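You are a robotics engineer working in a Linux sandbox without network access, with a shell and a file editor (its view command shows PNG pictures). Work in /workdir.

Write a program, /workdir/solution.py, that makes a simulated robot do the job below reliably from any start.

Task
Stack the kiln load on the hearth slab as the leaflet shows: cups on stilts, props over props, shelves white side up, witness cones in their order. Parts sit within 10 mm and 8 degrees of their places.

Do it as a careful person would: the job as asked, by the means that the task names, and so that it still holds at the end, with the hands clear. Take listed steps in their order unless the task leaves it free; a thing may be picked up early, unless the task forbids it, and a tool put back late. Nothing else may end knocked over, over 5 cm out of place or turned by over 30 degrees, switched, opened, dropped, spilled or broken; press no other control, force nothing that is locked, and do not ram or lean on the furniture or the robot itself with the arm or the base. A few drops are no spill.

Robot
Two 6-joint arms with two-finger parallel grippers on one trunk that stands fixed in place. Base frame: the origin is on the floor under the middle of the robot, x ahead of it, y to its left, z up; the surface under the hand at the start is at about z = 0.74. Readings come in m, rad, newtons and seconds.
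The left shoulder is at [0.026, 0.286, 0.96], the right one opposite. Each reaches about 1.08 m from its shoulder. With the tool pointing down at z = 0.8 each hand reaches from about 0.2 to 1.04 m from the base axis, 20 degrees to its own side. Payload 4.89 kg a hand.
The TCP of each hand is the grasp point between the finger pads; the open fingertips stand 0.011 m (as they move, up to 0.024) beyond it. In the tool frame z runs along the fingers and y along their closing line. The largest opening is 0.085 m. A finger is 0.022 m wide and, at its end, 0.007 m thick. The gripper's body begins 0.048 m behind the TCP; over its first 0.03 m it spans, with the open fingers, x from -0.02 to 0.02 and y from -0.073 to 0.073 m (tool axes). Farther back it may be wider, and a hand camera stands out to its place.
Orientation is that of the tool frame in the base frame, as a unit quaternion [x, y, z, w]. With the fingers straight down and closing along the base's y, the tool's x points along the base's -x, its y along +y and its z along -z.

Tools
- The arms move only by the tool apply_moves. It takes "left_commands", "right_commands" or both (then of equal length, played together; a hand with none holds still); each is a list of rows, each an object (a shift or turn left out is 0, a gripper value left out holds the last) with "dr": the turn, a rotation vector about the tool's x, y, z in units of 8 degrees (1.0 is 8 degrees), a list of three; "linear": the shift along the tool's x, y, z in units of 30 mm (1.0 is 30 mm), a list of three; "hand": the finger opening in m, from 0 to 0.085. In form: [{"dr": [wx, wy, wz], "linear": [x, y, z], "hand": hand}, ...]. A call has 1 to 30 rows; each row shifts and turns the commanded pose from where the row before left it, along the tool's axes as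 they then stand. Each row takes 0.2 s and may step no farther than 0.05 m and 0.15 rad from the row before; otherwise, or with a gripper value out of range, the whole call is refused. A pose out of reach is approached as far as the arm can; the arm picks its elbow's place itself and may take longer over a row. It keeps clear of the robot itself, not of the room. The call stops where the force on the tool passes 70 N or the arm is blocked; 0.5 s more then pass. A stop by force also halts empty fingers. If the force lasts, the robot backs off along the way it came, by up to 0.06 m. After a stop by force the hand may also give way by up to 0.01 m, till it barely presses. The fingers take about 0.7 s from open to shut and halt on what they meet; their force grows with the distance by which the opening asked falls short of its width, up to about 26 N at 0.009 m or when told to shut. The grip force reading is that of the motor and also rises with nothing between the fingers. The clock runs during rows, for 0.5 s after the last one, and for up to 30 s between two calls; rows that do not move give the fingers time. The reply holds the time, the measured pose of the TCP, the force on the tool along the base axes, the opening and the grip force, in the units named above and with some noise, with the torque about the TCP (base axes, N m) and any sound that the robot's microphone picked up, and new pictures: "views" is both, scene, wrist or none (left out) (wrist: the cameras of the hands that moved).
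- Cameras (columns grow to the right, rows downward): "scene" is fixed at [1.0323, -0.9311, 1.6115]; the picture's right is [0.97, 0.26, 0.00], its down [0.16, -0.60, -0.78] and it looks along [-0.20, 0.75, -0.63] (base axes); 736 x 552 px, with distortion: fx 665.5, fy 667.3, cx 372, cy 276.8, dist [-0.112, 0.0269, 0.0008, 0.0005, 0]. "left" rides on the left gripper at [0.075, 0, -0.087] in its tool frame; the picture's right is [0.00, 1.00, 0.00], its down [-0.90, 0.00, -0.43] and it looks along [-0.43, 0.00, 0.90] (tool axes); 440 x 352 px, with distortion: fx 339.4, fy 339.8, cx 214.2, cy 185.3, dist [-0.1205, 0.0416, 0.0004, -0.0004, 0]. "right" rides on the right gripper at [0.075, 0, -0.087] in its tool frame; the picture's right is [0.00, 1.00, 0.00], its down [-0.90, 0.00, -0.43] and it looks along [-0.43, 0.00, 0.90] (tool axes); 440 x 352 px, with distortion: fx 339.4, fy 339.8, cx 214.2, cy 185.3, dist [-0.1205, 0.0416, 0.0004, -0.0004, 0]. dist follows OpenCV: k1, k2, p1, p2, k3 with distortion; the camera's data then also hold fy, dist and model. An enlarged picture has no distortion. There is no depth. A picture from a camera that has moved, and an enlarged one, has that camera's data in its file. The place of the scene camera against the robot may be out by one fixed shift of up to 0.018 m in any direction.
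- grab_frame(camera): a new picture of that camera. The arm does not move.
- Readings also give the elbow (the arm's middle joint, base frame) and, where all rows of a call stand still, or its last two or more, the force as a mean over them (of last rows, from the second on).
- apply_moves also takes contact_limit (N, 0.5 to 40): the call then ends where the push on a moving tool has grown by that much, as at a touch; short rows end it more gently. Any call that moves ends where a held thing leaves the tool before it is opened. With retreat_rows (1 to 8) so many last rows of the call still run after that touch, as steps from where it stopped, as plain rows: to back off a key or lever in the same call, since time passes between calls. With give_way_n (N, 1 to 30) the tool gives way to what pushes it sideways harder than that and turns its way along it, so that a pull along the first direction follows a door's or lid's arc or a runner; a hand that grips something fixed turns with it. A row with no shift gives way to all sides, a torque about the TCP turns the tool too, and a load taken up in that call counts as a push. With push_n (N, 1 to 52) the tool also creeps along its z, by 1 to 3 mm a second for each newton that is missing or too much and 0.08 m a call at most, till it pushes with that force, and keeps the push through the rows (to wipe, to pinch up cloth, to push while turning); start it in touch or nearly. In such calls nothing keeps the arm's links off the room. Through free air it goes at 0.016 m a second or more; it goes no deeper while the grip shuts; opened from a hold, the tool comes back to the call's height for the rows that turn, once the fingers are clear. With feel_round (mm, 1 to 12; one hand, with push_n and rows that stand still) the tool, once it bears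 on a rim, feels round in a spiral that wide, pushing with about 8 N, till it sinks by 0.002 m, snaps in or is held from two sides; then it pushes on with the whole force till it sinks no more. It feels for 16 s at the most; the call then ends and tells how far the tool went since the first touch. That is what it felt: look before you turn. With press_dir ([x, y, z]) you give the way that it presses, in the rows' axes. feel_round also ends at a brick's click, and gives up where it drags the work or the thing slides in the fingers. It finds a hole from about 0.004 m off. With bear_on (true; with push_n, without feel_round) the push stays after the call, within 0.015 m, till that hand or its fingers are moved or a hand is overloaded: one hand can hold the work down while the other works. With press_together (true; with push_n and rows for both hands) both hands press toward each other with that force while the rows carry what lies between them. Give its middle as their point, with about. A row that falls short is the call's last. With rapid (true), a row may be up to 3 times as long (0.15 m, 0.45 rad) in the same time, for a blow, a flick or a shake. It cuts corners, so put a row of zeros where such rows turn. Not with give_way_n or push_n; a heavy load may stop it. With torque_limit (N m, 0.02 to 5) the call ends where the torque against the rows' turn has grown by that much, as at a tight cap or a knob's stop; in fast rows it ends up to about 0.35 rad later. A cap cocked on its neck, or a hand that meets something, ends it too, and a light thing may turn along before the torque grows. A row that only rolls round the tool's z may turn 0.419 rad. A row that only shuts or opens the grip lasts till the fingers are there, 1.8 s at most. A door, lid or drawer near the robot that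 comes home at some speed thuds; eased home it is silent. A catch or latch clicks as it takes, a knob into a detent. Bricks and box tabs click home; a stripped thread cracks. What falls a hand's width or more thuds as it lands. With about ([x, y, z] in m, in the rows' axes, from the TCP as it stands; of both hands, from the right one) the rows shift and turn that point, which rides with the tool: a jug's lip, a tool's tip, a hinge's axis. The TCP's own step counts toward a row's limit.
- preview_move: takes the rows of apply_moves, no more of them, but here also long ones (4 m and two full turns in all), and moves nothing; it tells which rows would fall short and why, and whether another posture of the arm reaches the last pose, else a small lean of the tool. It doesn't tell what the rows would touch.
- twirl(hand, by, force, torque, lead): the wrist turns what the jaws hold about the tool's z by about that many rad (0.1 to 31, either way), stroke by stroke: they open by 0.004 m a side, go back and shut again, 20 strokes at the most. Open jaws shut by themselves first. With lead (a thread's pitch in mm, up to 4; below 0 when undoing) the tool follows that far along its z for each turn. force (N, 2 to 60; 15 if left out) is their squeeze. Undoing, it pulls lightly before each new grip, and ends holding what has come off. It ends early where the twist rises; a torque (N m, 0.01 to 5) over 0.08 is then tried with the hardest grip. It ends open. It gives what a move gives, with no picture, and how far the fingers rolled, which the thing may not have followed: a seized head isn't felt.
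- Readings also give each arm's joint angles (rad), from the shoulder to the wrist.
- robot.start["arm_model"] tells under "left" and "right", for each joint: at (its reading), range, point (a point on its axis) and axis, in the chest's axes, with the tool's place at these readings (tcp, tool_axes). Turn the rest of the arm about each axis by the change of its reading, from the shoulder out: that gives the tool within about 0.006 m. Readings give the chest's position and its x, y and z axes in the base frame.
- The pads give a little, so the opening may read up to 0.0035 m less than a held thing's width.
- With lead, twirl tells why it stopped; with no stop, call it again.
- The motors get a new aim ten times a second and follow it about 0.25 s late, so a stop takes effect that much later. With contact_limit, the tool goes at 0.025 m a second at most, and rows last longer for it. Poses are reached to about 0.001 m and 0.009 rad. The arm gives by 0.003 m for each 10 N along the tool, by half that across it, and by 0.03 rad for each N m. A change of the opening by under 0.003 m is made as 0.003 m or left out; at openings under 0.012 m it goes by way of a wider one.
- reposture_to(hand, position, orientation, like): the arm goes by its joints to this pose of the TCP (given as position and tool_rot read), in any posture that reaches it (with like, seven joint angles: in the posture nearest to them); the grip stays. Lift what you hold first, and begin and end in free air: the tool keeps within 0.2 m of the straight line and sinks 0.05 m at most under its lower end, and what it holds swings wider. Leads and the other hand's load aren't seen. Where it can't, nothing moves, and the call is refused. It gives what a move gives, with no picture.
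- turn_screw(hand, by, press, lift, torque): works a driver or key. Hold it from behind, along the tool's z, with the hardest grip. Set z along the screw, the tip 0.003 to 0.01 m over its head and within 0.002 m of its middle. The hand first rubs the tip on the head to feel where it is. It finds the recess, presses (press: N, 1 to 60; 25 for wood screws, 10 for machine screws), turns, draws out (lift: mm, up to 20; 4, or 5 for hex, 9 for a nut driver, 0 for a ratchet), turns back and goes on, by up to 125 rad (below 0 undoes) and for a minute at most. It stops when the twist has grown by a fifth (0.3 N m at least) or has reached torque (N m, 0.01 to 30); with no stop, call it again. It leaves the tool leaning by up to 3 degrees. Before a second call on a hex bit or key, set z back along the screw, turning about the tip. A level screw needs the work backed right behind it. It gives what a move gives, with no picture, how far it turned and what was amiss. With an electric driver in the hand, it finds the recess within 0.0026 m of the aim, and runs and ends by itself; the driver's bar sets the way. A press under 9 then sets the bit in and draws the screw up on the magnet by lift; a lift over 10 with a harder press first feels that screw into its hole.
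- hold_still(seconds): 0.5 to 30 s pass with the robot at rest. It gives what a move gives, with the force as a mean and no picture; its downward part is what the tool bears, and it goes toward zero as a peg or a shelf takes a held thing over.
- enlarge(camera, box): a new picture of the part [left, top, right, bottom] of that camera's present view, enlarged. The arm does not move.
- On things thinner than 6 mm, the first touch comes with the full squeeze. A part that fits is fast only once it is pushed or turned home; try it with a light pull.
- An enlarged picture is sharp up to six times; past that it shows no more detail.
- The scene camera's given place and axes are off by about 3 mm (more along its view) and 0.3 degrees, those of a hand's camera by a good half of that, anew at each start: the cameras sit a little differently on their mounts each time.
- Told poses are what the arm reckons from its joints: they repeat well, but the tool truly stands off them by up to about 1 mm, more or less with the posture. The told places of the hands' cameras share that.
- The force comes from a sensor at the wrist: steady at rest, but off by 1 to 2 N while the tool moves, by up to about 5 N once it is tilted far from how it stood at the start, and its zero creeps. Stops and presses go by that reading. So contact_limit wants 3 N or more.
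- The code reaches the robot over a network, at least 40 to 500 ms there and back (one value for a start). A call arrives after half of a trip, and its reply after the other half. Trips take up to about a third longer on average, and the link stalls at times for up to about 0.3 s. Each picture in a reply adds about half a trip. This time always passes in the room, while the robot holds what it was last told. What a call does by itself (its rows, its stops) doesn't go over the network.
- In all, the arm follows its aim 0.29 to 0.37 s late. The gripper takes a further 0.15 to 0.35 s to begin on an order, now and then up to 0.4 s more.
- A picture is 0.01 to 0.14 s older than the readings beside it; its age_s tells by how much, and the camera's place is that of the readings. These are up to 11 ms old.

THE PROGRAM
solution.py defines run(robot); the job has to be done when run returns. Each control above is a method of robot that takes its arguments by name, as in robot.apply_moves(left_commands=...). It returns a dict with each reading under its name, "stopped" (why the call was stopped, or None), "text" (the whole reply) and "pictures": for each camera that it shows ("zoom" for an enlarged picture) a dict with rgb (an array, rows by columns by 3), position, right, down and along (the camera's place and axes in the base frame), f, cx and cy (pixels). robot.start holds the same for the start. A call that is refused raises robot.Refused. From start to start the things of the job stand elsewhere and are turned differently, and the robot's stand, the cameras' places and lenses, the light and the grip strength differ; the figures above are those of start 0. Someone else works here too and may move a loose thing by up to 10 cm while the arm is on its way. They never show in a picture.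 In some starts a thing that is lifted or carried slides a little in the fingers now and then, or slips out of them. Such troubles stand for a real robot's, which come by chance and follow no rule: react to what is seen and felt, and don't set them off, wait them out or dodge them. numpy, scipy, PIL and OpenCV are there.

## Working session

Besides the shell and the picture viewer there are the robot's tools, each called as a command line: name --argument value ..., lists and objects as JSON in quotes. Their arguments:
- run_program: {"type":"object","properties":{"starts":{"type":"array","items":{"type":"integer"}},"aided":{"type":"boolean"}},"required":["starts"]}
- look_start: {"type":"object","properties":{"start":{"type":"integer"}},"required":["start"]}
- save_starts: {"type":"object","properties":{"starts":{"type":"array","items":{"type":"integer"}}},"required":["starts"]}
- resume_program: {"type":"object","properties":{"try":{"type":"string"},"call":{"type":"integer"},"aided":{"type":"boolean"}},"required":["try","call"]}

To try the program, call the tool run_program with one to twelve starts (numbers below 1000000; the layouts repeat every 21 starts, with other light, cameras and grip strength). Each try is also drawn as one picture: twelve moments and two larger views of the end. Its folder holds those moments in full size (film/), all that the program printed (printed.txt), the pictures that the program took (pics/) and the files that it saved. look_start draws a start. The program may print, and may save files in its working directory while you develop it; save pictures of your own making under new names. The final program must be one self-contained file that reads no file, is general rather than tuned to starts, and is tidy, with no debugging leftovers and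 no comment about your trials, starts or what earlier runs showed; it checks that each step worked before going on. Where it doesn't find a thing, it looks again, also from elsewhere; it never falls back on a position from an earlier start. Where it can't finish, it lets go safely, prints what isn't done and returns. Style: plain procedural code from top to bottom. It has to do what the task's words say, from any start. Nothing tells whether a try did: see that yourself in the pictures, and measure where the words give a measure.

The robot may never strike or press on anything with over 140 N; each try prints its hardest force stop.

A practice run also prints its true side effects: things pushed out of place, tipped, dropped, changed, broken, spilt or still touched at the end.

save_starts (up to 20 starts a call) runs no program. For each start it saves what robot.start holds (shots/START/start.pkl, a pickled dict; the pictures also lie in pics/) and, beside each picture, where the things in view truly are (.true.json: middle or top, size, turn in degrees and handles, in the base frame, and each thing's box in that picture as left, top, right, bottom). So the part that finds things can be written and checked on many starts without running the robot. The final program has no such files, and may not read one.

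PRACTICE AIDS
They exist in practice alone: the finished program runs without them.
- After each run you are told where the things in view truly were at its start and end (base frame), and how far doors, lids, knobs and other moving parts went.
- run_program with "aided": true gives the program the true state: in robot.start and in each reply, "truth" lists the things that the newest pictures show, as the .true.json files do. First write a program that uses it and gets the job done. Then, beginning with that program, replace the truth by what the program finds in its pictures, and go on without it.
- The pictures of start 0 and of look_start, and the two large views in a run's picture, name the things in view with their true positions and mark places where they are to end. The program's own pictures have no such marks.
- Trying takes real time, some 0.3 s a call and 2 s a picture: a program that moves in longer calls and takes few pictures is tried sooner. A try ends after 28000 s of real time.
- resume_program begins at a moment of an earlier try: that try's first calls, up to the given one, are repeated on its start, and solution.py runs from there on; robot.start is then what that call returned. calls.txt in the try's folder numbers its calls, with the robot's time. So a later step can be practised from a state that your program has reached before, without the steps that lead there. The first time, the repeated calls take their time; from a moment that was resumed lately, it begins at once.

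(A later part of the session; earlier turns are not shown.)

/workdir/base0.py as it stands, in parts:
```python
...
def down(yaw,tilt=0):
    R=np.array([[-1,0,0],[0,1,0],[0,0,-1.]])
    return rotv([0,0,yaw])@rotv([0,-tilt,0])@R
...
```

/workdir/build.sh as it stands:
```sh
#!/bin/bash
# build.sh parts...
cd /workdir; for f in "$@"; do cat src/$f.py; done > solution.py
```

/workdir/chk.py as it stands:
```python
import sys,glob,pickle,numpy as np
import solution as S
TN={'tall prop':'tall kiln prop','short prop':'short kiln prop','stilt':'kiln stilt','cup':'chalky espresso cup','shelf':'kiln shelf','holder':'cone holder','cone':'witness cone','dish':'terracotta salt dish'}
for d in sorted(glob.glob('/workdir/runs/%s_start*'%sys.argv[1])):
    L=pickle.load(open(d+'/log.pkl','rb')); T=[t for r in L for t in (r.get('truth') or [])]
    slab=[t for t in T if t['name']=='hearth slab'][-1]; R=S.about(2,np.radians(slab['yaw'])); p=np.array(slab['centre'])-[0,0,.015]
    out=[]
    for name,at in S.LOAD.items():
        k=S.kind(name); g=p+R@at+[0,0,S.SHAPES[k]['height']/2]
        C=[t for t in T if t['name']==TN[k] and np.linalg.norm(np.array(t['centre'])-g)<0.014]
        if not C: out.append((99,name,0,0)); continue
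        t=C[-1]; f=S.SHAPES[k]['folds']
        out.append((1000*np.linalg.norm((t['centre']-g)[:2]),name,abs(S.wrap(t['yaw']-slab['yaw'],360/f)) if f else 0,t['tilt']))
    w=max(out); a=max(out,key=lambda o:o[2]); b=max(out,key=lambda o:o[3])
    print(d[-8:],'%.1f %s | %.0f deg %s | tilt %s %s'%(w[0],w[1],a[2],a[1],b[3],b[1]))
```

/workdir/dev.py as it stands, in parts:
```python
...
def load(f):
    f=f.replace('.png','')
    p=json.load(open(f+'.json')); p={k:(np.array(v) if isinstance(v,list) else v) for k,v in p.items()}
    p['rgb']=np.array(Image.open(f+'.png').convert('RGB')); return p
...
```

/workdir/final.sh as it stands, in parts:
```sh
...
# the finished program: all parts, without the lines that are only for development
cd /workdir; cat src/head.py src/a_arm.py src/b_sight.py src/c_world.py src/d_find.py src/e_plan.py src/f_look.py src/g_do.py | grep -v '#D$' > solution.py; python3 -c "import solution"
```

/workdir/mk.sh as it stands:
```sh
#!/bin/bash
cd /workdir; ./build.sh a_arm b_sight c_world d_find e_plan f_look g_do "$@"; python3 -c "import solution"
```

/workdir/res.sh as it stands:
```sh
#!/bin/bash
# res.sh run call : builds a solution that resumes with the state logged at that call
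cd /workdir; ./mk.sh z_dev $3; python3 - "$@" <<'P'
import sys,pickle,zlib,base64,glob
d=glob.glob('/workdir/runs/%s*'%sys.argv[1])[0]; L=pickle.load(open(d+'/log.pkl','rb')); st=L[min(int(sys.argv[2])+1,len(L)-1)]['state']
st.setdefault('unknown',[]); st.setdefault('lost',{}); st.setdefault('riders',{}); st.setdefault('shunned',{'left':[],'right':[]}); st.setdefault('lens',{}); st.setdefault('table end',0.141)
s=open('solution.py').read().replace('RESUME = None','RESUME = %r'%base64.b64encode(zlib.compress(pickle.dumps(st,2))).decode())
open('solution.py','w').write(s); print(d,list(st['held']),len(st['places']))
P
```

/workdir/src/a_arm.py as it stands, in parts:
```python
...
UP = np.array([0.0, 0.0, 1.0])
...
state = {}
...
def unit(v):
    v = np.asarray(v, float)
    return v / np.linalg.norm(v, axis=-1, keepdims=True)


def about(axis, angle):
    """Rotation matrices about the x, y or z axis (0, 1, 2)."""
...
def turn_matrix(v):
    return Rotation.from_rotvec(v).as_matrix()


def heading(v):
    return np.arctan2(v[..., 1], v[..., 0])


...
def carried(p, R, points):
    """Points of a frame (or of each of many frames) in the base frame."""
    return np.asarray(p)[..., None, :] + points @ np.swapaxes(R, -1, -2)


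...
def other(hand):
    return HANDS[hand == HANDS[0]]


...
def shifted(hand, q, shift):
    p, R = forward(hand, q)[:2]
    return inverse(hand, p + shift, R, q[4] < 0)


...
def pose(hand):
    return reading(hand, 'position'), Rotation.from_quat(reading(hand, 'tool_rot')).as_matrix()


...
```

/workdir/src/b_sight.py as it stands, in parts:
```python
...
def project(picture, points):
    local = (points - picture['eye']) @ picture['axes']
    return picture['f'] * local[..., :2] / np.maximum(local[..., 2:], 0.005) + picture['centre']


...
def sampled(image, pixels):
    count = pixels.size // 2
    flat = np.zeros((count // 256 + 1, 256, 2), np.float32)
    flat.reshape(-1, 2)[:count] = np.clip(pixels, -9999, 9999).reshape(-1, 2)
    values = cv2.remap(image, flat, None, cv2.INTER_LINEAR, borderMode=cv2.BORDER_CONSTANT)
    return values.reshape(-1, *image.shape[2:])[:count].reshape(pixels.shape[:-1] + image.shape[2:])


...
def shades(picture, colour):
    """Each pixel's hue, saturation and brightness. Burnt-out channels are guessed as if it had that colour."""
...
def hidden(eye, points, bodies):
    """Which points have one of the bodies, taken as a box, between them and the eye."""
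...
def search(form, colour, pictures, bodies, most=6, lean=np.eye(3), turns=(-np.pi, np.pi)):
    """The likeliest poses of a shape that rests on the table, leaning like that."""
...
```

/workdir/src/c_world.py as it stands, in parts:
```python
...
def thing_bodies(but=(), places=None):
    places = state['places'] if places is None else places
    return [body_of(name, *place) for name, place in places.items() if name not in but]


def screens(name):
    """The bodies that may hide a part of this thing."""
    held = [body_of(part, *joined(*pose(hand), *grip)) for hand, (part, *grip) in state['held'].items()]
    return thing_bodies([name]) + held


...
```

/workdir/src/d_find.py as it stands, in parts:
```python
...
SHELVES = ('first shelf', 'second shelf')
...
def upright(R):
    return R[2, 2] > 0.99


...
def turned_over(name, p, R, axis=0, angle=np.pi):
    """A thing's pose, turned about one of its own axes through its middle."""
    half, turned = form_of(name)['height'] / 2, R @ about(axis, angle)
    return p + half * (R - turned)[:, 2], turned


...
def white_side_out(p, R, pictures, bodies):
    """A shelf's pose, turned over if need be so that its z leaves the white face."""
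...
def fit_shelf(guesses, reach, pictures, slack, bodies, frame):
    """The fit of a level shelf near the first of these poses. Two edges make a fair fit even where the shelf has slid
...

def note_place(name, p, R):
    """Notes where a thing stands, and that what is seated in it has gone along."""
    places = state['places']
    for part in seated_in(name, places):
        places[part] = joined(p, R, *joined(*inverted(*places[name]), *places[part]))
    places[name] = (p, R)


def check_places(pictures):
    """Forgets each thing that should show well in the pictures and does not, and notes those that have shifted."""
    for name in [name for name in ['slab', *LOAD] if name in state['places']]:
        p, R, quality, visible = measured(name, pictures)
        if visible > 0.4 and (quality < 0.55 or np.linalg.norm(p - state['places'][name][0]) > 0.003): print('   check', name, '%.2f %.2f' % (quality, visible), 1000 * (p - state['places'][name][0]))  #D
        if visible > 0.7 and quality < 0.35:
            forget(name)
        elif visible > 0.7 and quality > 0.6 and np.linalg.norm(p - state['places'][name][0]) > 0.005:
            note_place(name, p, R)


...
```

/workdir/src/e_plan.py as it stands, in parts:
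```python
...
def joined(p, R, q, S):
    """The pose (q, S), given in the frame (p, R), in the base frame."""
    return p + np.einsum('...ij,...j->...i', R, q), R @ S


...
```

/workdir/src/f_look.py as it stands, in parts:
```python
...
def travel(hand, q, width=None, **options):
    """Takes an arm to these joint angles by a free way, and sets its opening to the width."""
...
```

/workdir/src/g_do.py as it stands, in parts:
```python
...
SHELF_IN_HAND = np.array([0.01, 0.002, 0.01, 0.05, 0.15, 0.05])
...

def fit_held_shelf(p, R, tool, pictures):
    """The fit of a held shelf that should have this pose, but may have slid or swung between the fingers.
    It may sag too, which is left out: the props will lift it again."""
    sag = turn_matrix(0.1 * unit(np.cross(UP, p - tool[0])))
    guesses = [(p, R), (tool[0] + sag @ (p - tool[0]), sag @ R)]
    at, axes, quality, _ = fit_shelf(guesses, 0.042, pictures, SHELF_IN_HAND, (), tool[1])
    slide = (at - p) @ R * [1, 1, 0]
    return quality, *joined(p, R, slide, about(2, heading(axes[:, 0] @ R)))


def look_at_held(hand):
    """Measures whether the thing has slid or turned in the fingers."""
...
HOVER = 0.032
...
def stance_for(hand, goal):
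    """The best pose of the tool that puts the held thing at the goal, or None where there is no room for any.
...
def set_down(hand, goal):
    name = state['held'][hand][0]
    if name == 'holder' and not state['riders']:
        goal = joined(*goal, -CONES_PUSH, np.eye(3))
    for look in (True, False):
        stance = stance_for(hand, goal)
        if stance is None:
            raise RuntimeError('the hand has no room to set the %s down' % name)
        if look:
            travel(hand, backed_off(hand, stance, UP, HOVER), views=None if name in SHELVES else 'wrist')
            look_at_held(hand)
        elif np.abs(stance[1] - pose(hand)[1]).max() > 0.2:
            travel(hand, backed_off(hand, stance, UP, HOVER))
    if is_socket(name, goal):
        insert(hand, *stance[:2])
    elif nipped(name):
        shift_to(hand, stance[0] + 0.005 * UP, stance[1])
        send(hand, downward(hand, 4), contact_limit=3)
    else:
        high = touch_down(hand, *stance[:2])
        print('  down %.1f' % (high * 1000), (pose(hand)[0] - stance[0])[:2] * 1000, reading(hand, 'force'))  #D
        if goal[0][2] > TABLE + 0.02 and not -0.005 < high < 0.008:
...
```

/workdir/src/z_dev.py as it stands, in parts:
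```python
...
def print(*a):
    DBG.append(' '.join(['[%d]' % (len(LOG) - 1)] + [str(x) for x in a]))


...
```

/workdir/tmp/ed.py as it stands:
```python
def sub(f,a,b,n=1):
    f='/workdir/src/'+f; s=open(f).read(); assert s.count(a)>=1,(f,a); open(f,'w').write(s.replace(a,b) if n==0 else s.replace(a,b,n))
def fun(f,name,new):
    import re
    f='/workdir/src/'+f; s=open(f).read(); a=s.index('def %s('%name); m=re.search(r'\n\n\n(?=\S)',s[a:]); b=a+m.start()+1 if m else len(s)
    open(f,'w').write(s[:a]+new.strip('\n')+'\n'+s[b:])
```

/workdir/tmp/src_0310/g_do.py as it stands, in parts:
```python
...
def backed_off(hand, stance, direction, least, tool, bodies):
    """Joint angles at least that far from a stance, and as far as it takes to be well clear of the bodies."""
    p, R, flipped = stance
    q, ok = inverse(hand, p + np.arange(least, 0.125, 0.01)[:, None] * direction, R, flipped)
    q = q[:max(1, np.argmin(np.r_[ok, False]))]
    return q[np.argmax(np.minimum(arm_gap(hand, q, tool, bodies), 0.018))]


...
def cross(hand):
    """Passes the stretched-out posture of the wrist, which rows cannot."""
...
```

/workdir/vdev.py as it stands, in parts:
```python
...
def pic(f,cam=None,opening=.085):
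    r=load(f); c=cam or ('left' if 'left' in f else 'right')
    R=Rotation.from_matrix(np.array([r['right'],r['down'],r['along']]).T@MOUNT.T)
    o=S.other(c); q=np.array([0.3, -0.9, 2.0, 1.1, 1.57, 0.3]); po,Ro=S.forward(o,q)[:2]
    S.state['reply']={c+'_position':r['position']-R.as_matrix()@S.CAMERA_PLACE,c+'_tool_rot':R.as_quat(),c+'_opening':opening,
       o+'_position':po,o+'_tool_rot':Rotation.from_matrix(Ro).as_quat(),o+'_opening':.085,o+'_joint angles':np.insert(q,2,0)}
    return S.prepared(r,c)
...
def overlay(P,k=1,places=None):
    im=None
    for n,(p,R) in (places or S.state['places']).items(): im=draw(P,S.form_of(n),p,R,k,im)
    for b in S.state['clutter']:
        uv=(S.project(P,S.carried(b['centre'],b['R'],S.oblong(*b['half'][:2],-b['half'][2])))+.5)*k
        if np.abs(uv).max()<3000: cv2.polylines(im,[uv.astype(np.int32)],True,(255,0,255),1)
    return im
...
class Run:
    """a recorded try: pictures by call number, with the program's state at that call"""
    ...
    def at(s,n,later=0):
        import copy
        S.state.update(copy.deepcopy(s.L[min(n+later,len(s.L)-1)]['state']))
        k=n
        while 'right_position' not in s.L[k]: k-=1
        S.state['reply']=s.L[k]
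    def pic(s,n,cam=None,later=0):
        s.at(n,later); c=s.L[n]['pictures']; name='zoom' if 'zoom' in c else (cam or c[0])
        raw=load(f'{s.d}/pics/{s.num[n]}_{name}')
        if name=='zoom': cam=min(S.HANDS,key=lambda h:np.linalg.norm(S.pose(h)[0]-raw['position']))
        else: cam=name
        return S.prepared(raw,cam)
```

View /workdir/runs/053_start266/film.png

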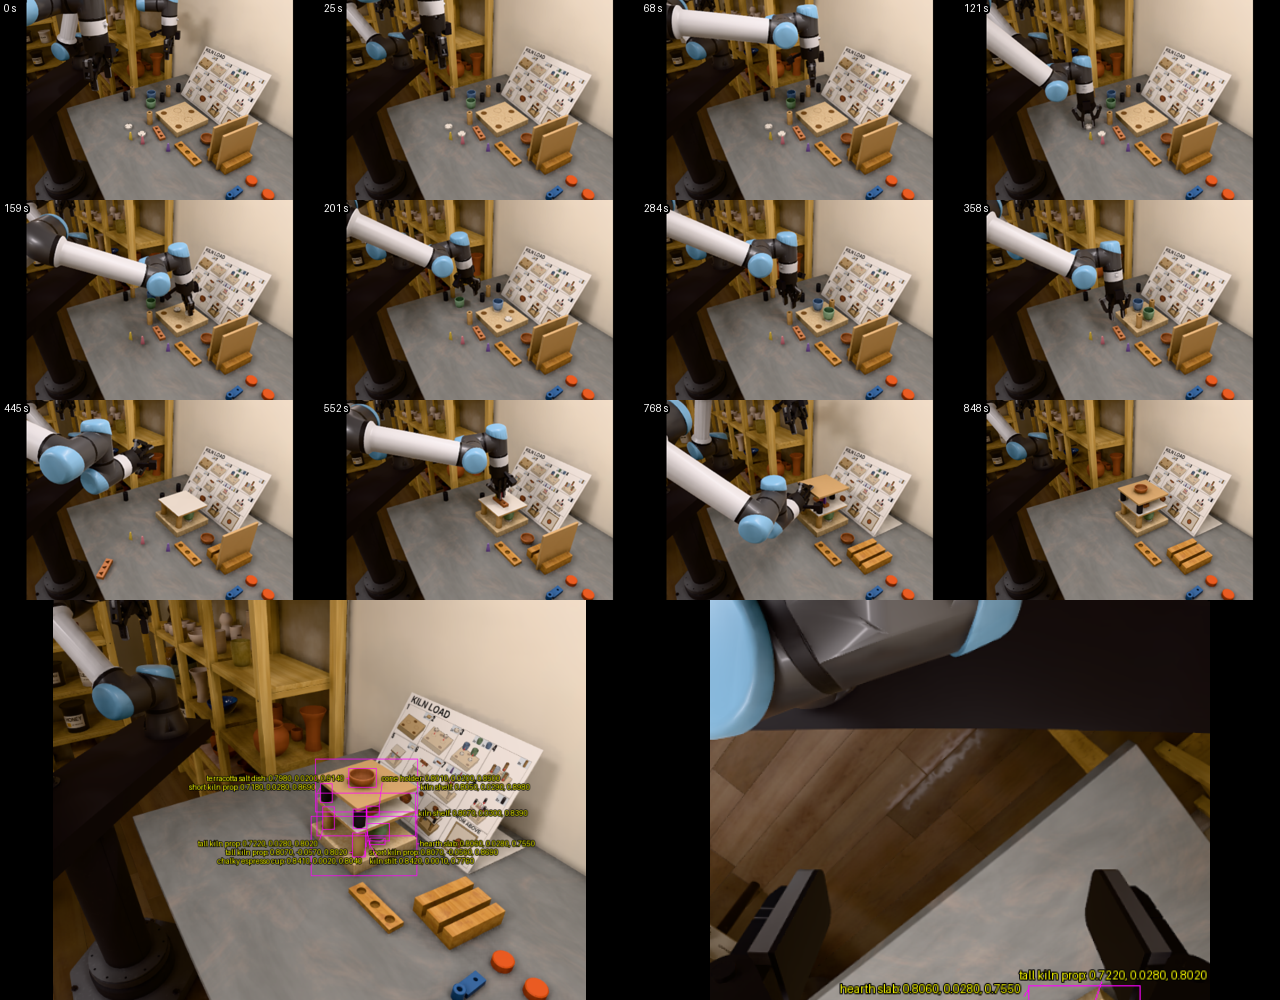

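```bash
cd /workdir && python3 - <<'E'
from vdev import *
np.set_printoptions(precision=2,suppress=True,linewidth=200)
r=Run('053_start266')
calls=[n for n in sorted(r.num) if 0<n<24]
first=next(n for n,L in enumerate(r.L) if 'second shelf' in L['state'].get('places',{}))
print(first,calls)
for n in (first,first+12,100,250):
    for s in S.SHELVES:
        pl=r.L[n]['state']['places'].get(s)
        if pl: print(n,s,pl[0],pl[1][:,2])
patch=np.array([[x,y,0] for x in (-0.06,-0.03,0,0.03,0.06) for y in (-0.06,-0.03,0,0.03,0.06)])
ims=[]
for n in calls:
    if n>=first: break
    P=r.pic(n); r.at(first)
    for name in S.SHELVES:
        p,R=S.state['places'][name]; over=S.turned_over(name,p,R); bodies=S.thing_bodies([name])
        for sign,(o,ax) in ((1,(p,R)),(-1,over)):
            pts=S.carried(o,ax,patch); px=S.project(P,pts)
            facing=np.maximum(S.unit(pts-P['eye'])@ax[:,2]-0.08,0); shown=S.sampled(P['free'],px)*~S.hidden(P['eye'],pts,bodies)
            sat=S.sampled(S.shades(P,'white')[1],px)
            if (facing*shown).sum()>0: print(n,name,sign,'%.2f'%(facing*shown).sum(),sat[facing*shown>0])
    im=overlay(P,1,{k:S.state['places'][k] for k in S.SHELVES}); ims.append(im)
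cv2.imwrite('tmp/m.png',np.concatenate(ims[:3],1)[...,::-1])
E
```

```text
11 [3, 4, 5, 6, 7, 8, 9, 10, 12, 13, 15, 16, 18, 19, 20, 22, 23]
11 first shelf [ 1.01 -0.16  0.83] [-0.64  0.77  0.  ]
11 second shelf [ 1.03 -0.19  0.83] [ 0.64 -0.77  0.01]
23 first shelf [ 1.01 -0.16  0.83] [-0.64  0.77 -0.  ]
23 second shelf [ 1.03 -0.19  0.83] [ 0.64 -0.77  0.01]
100 first shelf [ 1.01 -0.16  0.83] [-0.64  0.77 -0.  ]
100 second shelf [ 1.03 -0.19  0.83] [ 0.64 -0.77  0.01]
250 first shelf [0.81 0.03 0.84] [-0.01  0.01  1.  ]
250 second shelf [ 1.03 -0.19  0.83] [ 0.64 -0.77  0.01]
4 first shelf 1 2.97 [0.65 0.67 0.68 0.69 0.66 0.7  0.73 0.75 0.76 0.73 0.8  0.86 0.85 0.87 0.82 0.88 0.94 0.96 0.94 0.9 ]
4 second shelf -1 0.63 [0.52 0.58 0.58 0.58 0.58 0.5  0.59 0.58 0.59 0.6  0.51 0.63 0.61 0.64 0.63 0.54 0.72 0.73 0.74 0.72]
5 first shelf -1 4.75 [0.22 0.2  0.17 0.16 0.16 0.23 0.21 0.2  0.17 0.16 0.25 0.25 0.23 0.2  0.18 0.31 0.32 0.29 0.27 0.2 ]
5 second shelf 1 4.26 [0.32 0.35 0.34 0.31 0.26 0.37 0.42 0.45 0.45 0.33 0.41 0.49]
6 first shelf -1 7.07 [0.18 0.18 0.16 0.14 0.13 0.19 0.2  0.18 0.15 0.14 0.22 0.21 0.21 0.18 0.16 0.26 0.27 0.26 0.24 0.19]
6 second shelf 1 0.40 [0.31]
10 second shelf 1 0.76 [0.56 0.81]
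```

View /workdir/tmp/m.png

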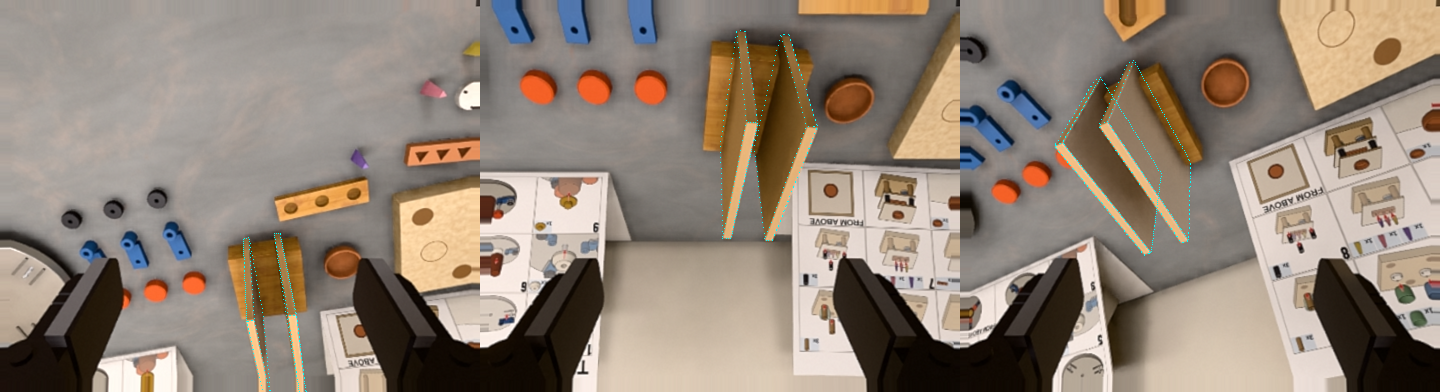

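```bash
cd /workdir && cat > tmp/ws.py <<'E'
from vdev import *
import re
patch=np.array([[x,y,0] for x in (-0.06,-0.03,0,0.03,0.06) for y in (-0.06,-0.03,0,0.03,0.06)])
def pts_of(P,name,p,R,bodies):
    out=[]
    for sign,(o,ax) in ((1,(p,R)),(-1,S.turned_over(name,p,R))):
        pts=S.carried(o,ax,patch); px=S.project(P,pts)
        w=np.maximum(S.unit(pts-P['eye'])@ax[:,2]-0.08,0)*S.sampled(P['free'],px)*~S.hidden(P['eye'],pts,bodies)
        h,s,v=[S.sampled(np.ascontiguousarray(c),px) for c in S.shades(P,'white')]
        out+=[(sign,w[k],s[k],v[k]) for k in np.flatnonzero(w>0)]
    return out
rows=[]
for d in sorted(glob.glob('runs/04[2349]_start*')+glob.glob('runs/05[34]_start*')):
    r=Run(os.path.basename(d)); lines=open(d+'/dbg.txt').read()
    if r.L[0]['t']>1: continue
    first=next((n for n,L in enumerate(r.L) if 'second shelf' in L['state'].get('places',{})),None)
    for name in S.SHELVES:
        m=re.search(r'\[(\d+)\] '+name+' (right|left) ',lines)
        if not m: continue
        flip=-1 if (d.endswith('053_start266') and name[0]=='s') else 1
        n=int(m[1]); sets={'survey':([k for k in r.num if 0<k<first],first),'stock':([k for k in range(n-2,n+1) if k in r.num],n)}
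        for tag,(ks,at) in sets.items():
            got=[]
            for k in ks:
                if 'zoom' in r.L[k]['pictures']: continue
                P=r.pic(k); r.at(at); got+=pts_of(P,name,*S.state['places'][name],S.thing_bodies([name]))
            rows.append((d[5:],name,tag,np.array(got).reshape(-1,4)*[flip,1,1,1]))
        k=next((k for k in r.num if k>n and any(v[0]==name and r.L[k]['pictures']==[S.other(h)] for h,v in r.L[k]['state']['held'].items())),None)
        if k:
            P=r.pic(k); h=S.other(P['camera']); grip=r.L[k+1]['state']['held'].get(h)
            if grip: rows.append((d[5:],name,'held',np.array(pts_of(P,name,*S.joined(*S.pose(h),*grip[1:]),[])).reshape(-1,4)*[flip,1,1,1]))
pickle.dump(rows,open('tmp/ws.pkl','wb'))
E
timeout 570 python3 -c "exec(open('tmp/ws.py').read())"; python3 - <<'E'
import pickle,numpy as np
np.set_printoptions(precision=2,suppress=True,linewidth=200)
rows=pickle.load(open('/workdir/tmp/ws.pkl','rb'))
for tag in ('survey','stock','held'):
  for name in ('first shelf','second shelf'):
    R=[r for r in rows if r[2]==tag and r[1]==name]
    print(tag,name,len(R),'weight',np.percentile([r[3][:,1].sum() for r in R],[0,5,25,50]))
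    # a point of sign s lies on the face whose outward normal is -s*z: s=-1 is the white face
    for s,lab in ((-1,'white'),(1,'tan')):
        M=[np.average(r[3][r[3][:,0]==s,2],weights=r[3][r[3][:,0]==s,1]) for r in R if r[3][r[3][:,0]==s,1].sum()>0.5]
        if M: print('    ',lab,len(M),np.percentile(M,[0,5,25,50,75,95,100]))
    V=[np.sum(r[3][:,0]*r[3][:,1]*np.sign(r[3][:,2]-0.33)) for r in R]; print('     votes',np.sort(V)[:8])
E
```

```text
survey first shelf 68 weight [11.32 11.93 14.51 15.22]
     white 68 [0.01 0.06 0.07 0.09 0.11 0.14 0.2 ]
     tan 58 [0.65 0.69 0.75 0.77 0.79 0.81 0.83]
     votes [11.1  11.12 11.51 11.52 12.16 12.95 13.47 13.49]
survey second shelf 65 weight [5.88 7.12 8.91 9.85]
     white 65 [0.13 0.15 0.17 0.21 0.26 0.4  0.61]
     tan 35 [0.41 0.56 0.6  0.63 0.66 0.69 0.69]
     votes [-1.15  1.    3.75  4.69  4.92  4.98  5.02  5.11]
stock first shelf 68 weight [ 0.    0.    0.   15.49]
     white 50 [0.08 0.11 0.13 0.15 0.16 0.18 0.22]
     votes [0. 0. 0. 0. 0. 0. 0. 0.]
stock second shelf 65 weight [ 8.66  9.21 11.43 12.02]
     white 64 [0.11 0.14 0.16 0.19 0.21 0.25 0.26]
     tan 1 [0.25 0.25 0.25 0.25 0.25 0.25 0.25]
     votes [-12.74   7.43   7.46   8.04   8.08   8.66   9.21   9.21]
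held first shelf 68 weight [16.2  16.46 17.05 17.2 ]
     white 68 [0.   0.01 0.02 0.04 0.06 0.09 0.11]
     votes [16.2  16.26 16.36 16.44 16.49 16.5  16.58 16.6 ]
held second shelf 63 weight [16.38 16.47 17.07 17.17]
     white 62 [0.   0.01 0.02 0.03 0.05 0.09 0.11]
     tan 1 [0.46 0.46 0.46 0.46 0.46 0.46 0.46]
     votes [16.38 16.41 16.43 16.47 16.5  16.84 16.92 16.99]
```

```bash
cd /workdir && python3 - <<'E'
exec(open('tmp/ed.py').read())
sub('d_find.py','''    """Forgets each thing that should show well in the pictures and does not, and notes those that have shifted."""
''','''    """Forgets each thing that should show well in the pictures and does not, and notes those that have shifted.
    A shelf in the rack is judged anew, since the shelf before it tints its white side."""
''')
sub('d_find.py','''            note_place(name, p, R)


def map_table''','''            note_place(name, p, R)
        elif name in SHELVES and not upright(R):
            note_place(name, *white_side_out(*state['places'][name], pictures, screens(name)))


def map_table''')
fun('g_do.py','fit_held_shelf','''def fit_held_shelf(p, R, tool, pictures):
    """The fit of a held shelf that should have this pose, but may have slid or swung between the fingers, or have
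    its white side down. It may sag too, which is left out: the props will lift it again."""
    sag = turn_matrix(0.1 * unit(np.cross(UP, p - tool[0])))
    guesses = [(p, R), (tool[0] + sag @ (p - tool[0]), sag @ R)]
    at, axes, quality, _ = fit_shelf(guesses, 0.042, pictures, SHELF_IN_HAND, (), tool[1])
    level = joined(p, R, (at - p) @ R * [1, 1, 0], about(2, heading(axes[:, 0] @ R)))
    return quality, *white_side_out(*level, pictures, ())
''')
sub('g_do.py','''    for look in (True, False):
        stance = stance_for(hand, goal)
        if stance is None:
            raise RuntimeError('the hand has no room to set the %s down' % name)
        if look:
            travel(hand, backed_off(hand, stance, UP, HOVER), views=None if name in SHELVES else 'wrist')
            look_at_held(hand)
        elif np.abs(stance[1] - pose(hand)[1]).max() > 0.2:
            travel(hand, backed_off(hand, stance, UP, HOVER))
''','''    for looks in range(4):
        stance = stance_for(hand, goal)
        if stance is None:
            raise RuntimeError('the hand has no room to set the %s down' % name)
        if looks and np.abs(stance[1] - pose(hand)[1]).max() < 0.2:
            break
        travel(hand, backed_off(hand, stance, UP, HOVER), views=None if name in SHELVES else 'wrist')
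        look_at_held(hand)
''')
E
./res.sh 053_start266 264; grep -n 'looked\|second shelf' runs/053_start266/dbg.txt | tail -4
```

```text
/workdir/runs/053_start266 ['right'] 19
62:[112]    looked 0 []
153:[254]    looked 0 []
154:[254] second shelf right 0.9 tilt 40  
170:[290]    looked 0 []
```

resume_program --try "053_start266" --call 264 --aided true

```text
start 266: the program ran to its end; ended at 865 s after 30 calls; force stops 0; side effects: none; picture: runs/055_start266/film.png
truly, at the start (base frame, m): hearth slab middle [0.806, 0.028, 0.755], turned -45.0 degrees; tall kiln prop middle [0.667, -0.028, 0.772], turned -44.0 degrees; short kiln prop middle [0.748, 0.305, 0.765], turned 108.0 degrees; tall kiln prop middle [0.7, 0.238, 0.772], turned -103.0 degrees; short kiln prop middle [0.481, 0.144, 0.765], turned -165.0 degrees; tall kiln prop middle [0.508, 0.185, 0.772], turned -43.0 degrees; short kiln prop middle [0.68, 0.177, 0.765], turned 148.0 degrees; kiln stilt middle [0.654, -0.113, 0.746], turned 68.0 degrees; chalky espresso cup middle [0.614, 0.193, 0.761], turned -143.0 degrees; kiln stilt middle [0.579, -0.078, 0.746], turned 135.0 degrees; chalky espresso cup middle [0.635, 0.11, 0.761], turned 43.0 degrees; kiln shelf middle [1.006, -0.155, 0.826], turned 135.0 degrees; kiln shelf middle [1.037, -0.192, 0.826], turned 135.0 degrees; cone holder middle [0.725, -0.092, 0.746], turned -54.0 degrees; witness cone middle [0.62, -0.153, 0.76], turned -129.0 degrees; witness cone middle [0.674, -0.163, 0.76], turned 15.0 degrees
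truly, at the end (base frame, m): hearth slab middle [0.806, 0.028, 0.755], turned -45.0 degrees; tall kiln prop middle [0.722, 0.028, 0.802], turned -41.0 degrees; short kiln prop middle [0.718, 0.028, 0.869], turned 104.0 degrees; short kiln prop middle [0.807, -0.056, 0.869], turned -167.0 degrees; tall kiln prop middle [0.807, -0.057, 0.802], turned -37.0 degrees; kiln stilt middle [0.842, 0.001, 0.776], turned -163.0 degrees; chalky espresso cup middle [0.841, 0.002, 0.804], turned 105.0 degrees; kiln shelf middle [0.807, 0.03, 0.839], turned -135.0 degrees; kiln shelf middle [0.806, 0.03, 0.898], turned -135.0 degrees; cone holder middle [0.801, 0.02, 0.85], turned -44.0 degrees; terracotta salt dish middle [0.798, 0.02, 0.914], turned -36.0 degrees
[29] The load is stacked.
```

```bash
cd /workdir && cat runs/055_start266/dbg.txt | cut -c1-160; python3 ev2.py 055 266; python3 chk.py 055
```

```text
[2]   held 0.90 True [-8.6 -9.   9.9] [102.6   0.  147.9] open 8.8
[5]   held 0.88 False [-1.5 -0.  -0.6] [-0.  -0.5  0. ] open 8.8
[8]   down 1.1 [ 0.1 -0.1] [-0.8  4.3 -0.2]
[11]   look 0.82 [-0.3  0.4  0.3] [-0.4 -0.1 -0.1]
[11]   off [-0.8  0.1  0.3] 90.3
[11] dish right 0.8 tilt 12  
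[15]   look 0.89 [1.3 1.2 0. ] [ 0. -0.  0.]
[16]   again 0.87 [0.2 0.1 0. ]
[18]   grip 57.5 25.8 [ 0.6 -0.2  0.2]
[20]   held 0.73 False [-0.3  0.1 -0.6] [-0.  -0.6  0. ] open 57.1
[23]   down -0.1 [0.3 0.2] [0.  1.  1.2]
[25]   look 0.83 [-0.5 -0.6  0. ] [ 0. -0.  0.]
[25]   off [ 0.1 -0.3  0. ] -150.0
[28]    looked 0 []
[29] The load is stacked.
[30] cpu 35.0
55_start266
   3 t=777.2 second shelf slid [-1.5 -2.5 -0.2] base [ 1.1  2.2 -1.6] tilt 86 open 0.0088
   4 t=782.5 second shelf slid [ 2.1 -1.4  0.1] base [-0.5  2.  -1.4] tilt 0 open 0.0088
start266 99.0 purple cone | 2 deg second stilt | tilt 0 first stilt
```

```bash
cd /workdir && sed -i "s/out.append((1000\*np.linalg.norm((t\['centre'\]-g)\[:2\]),name/out.append((1000*np.linalg.norm((t['centre']-g-[0,0,{'cone':.0012,'stilt':.0015}.get(k,0)])),name/; s/,t\['tilt'\]))/,min(t['tilt'],180-t['tilt']) if 'prop' in k else t['tilt']))/" chk.py && ./mk.sh z_dev && python3 chk.py 054 | head -4
```

```text
start270 4.1 purple cone | 2 deg first stilt | tilt 0 first stilt
start271 4.4 purple cone | 1 deg second stilt | tilt 0 first stilt
start272 3.5 pink cone | 1 deg first stilt | tilt 0 first stilt
start273 4.9 purple cone | 1 deg first stilt | tilt 0 first stilt
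```

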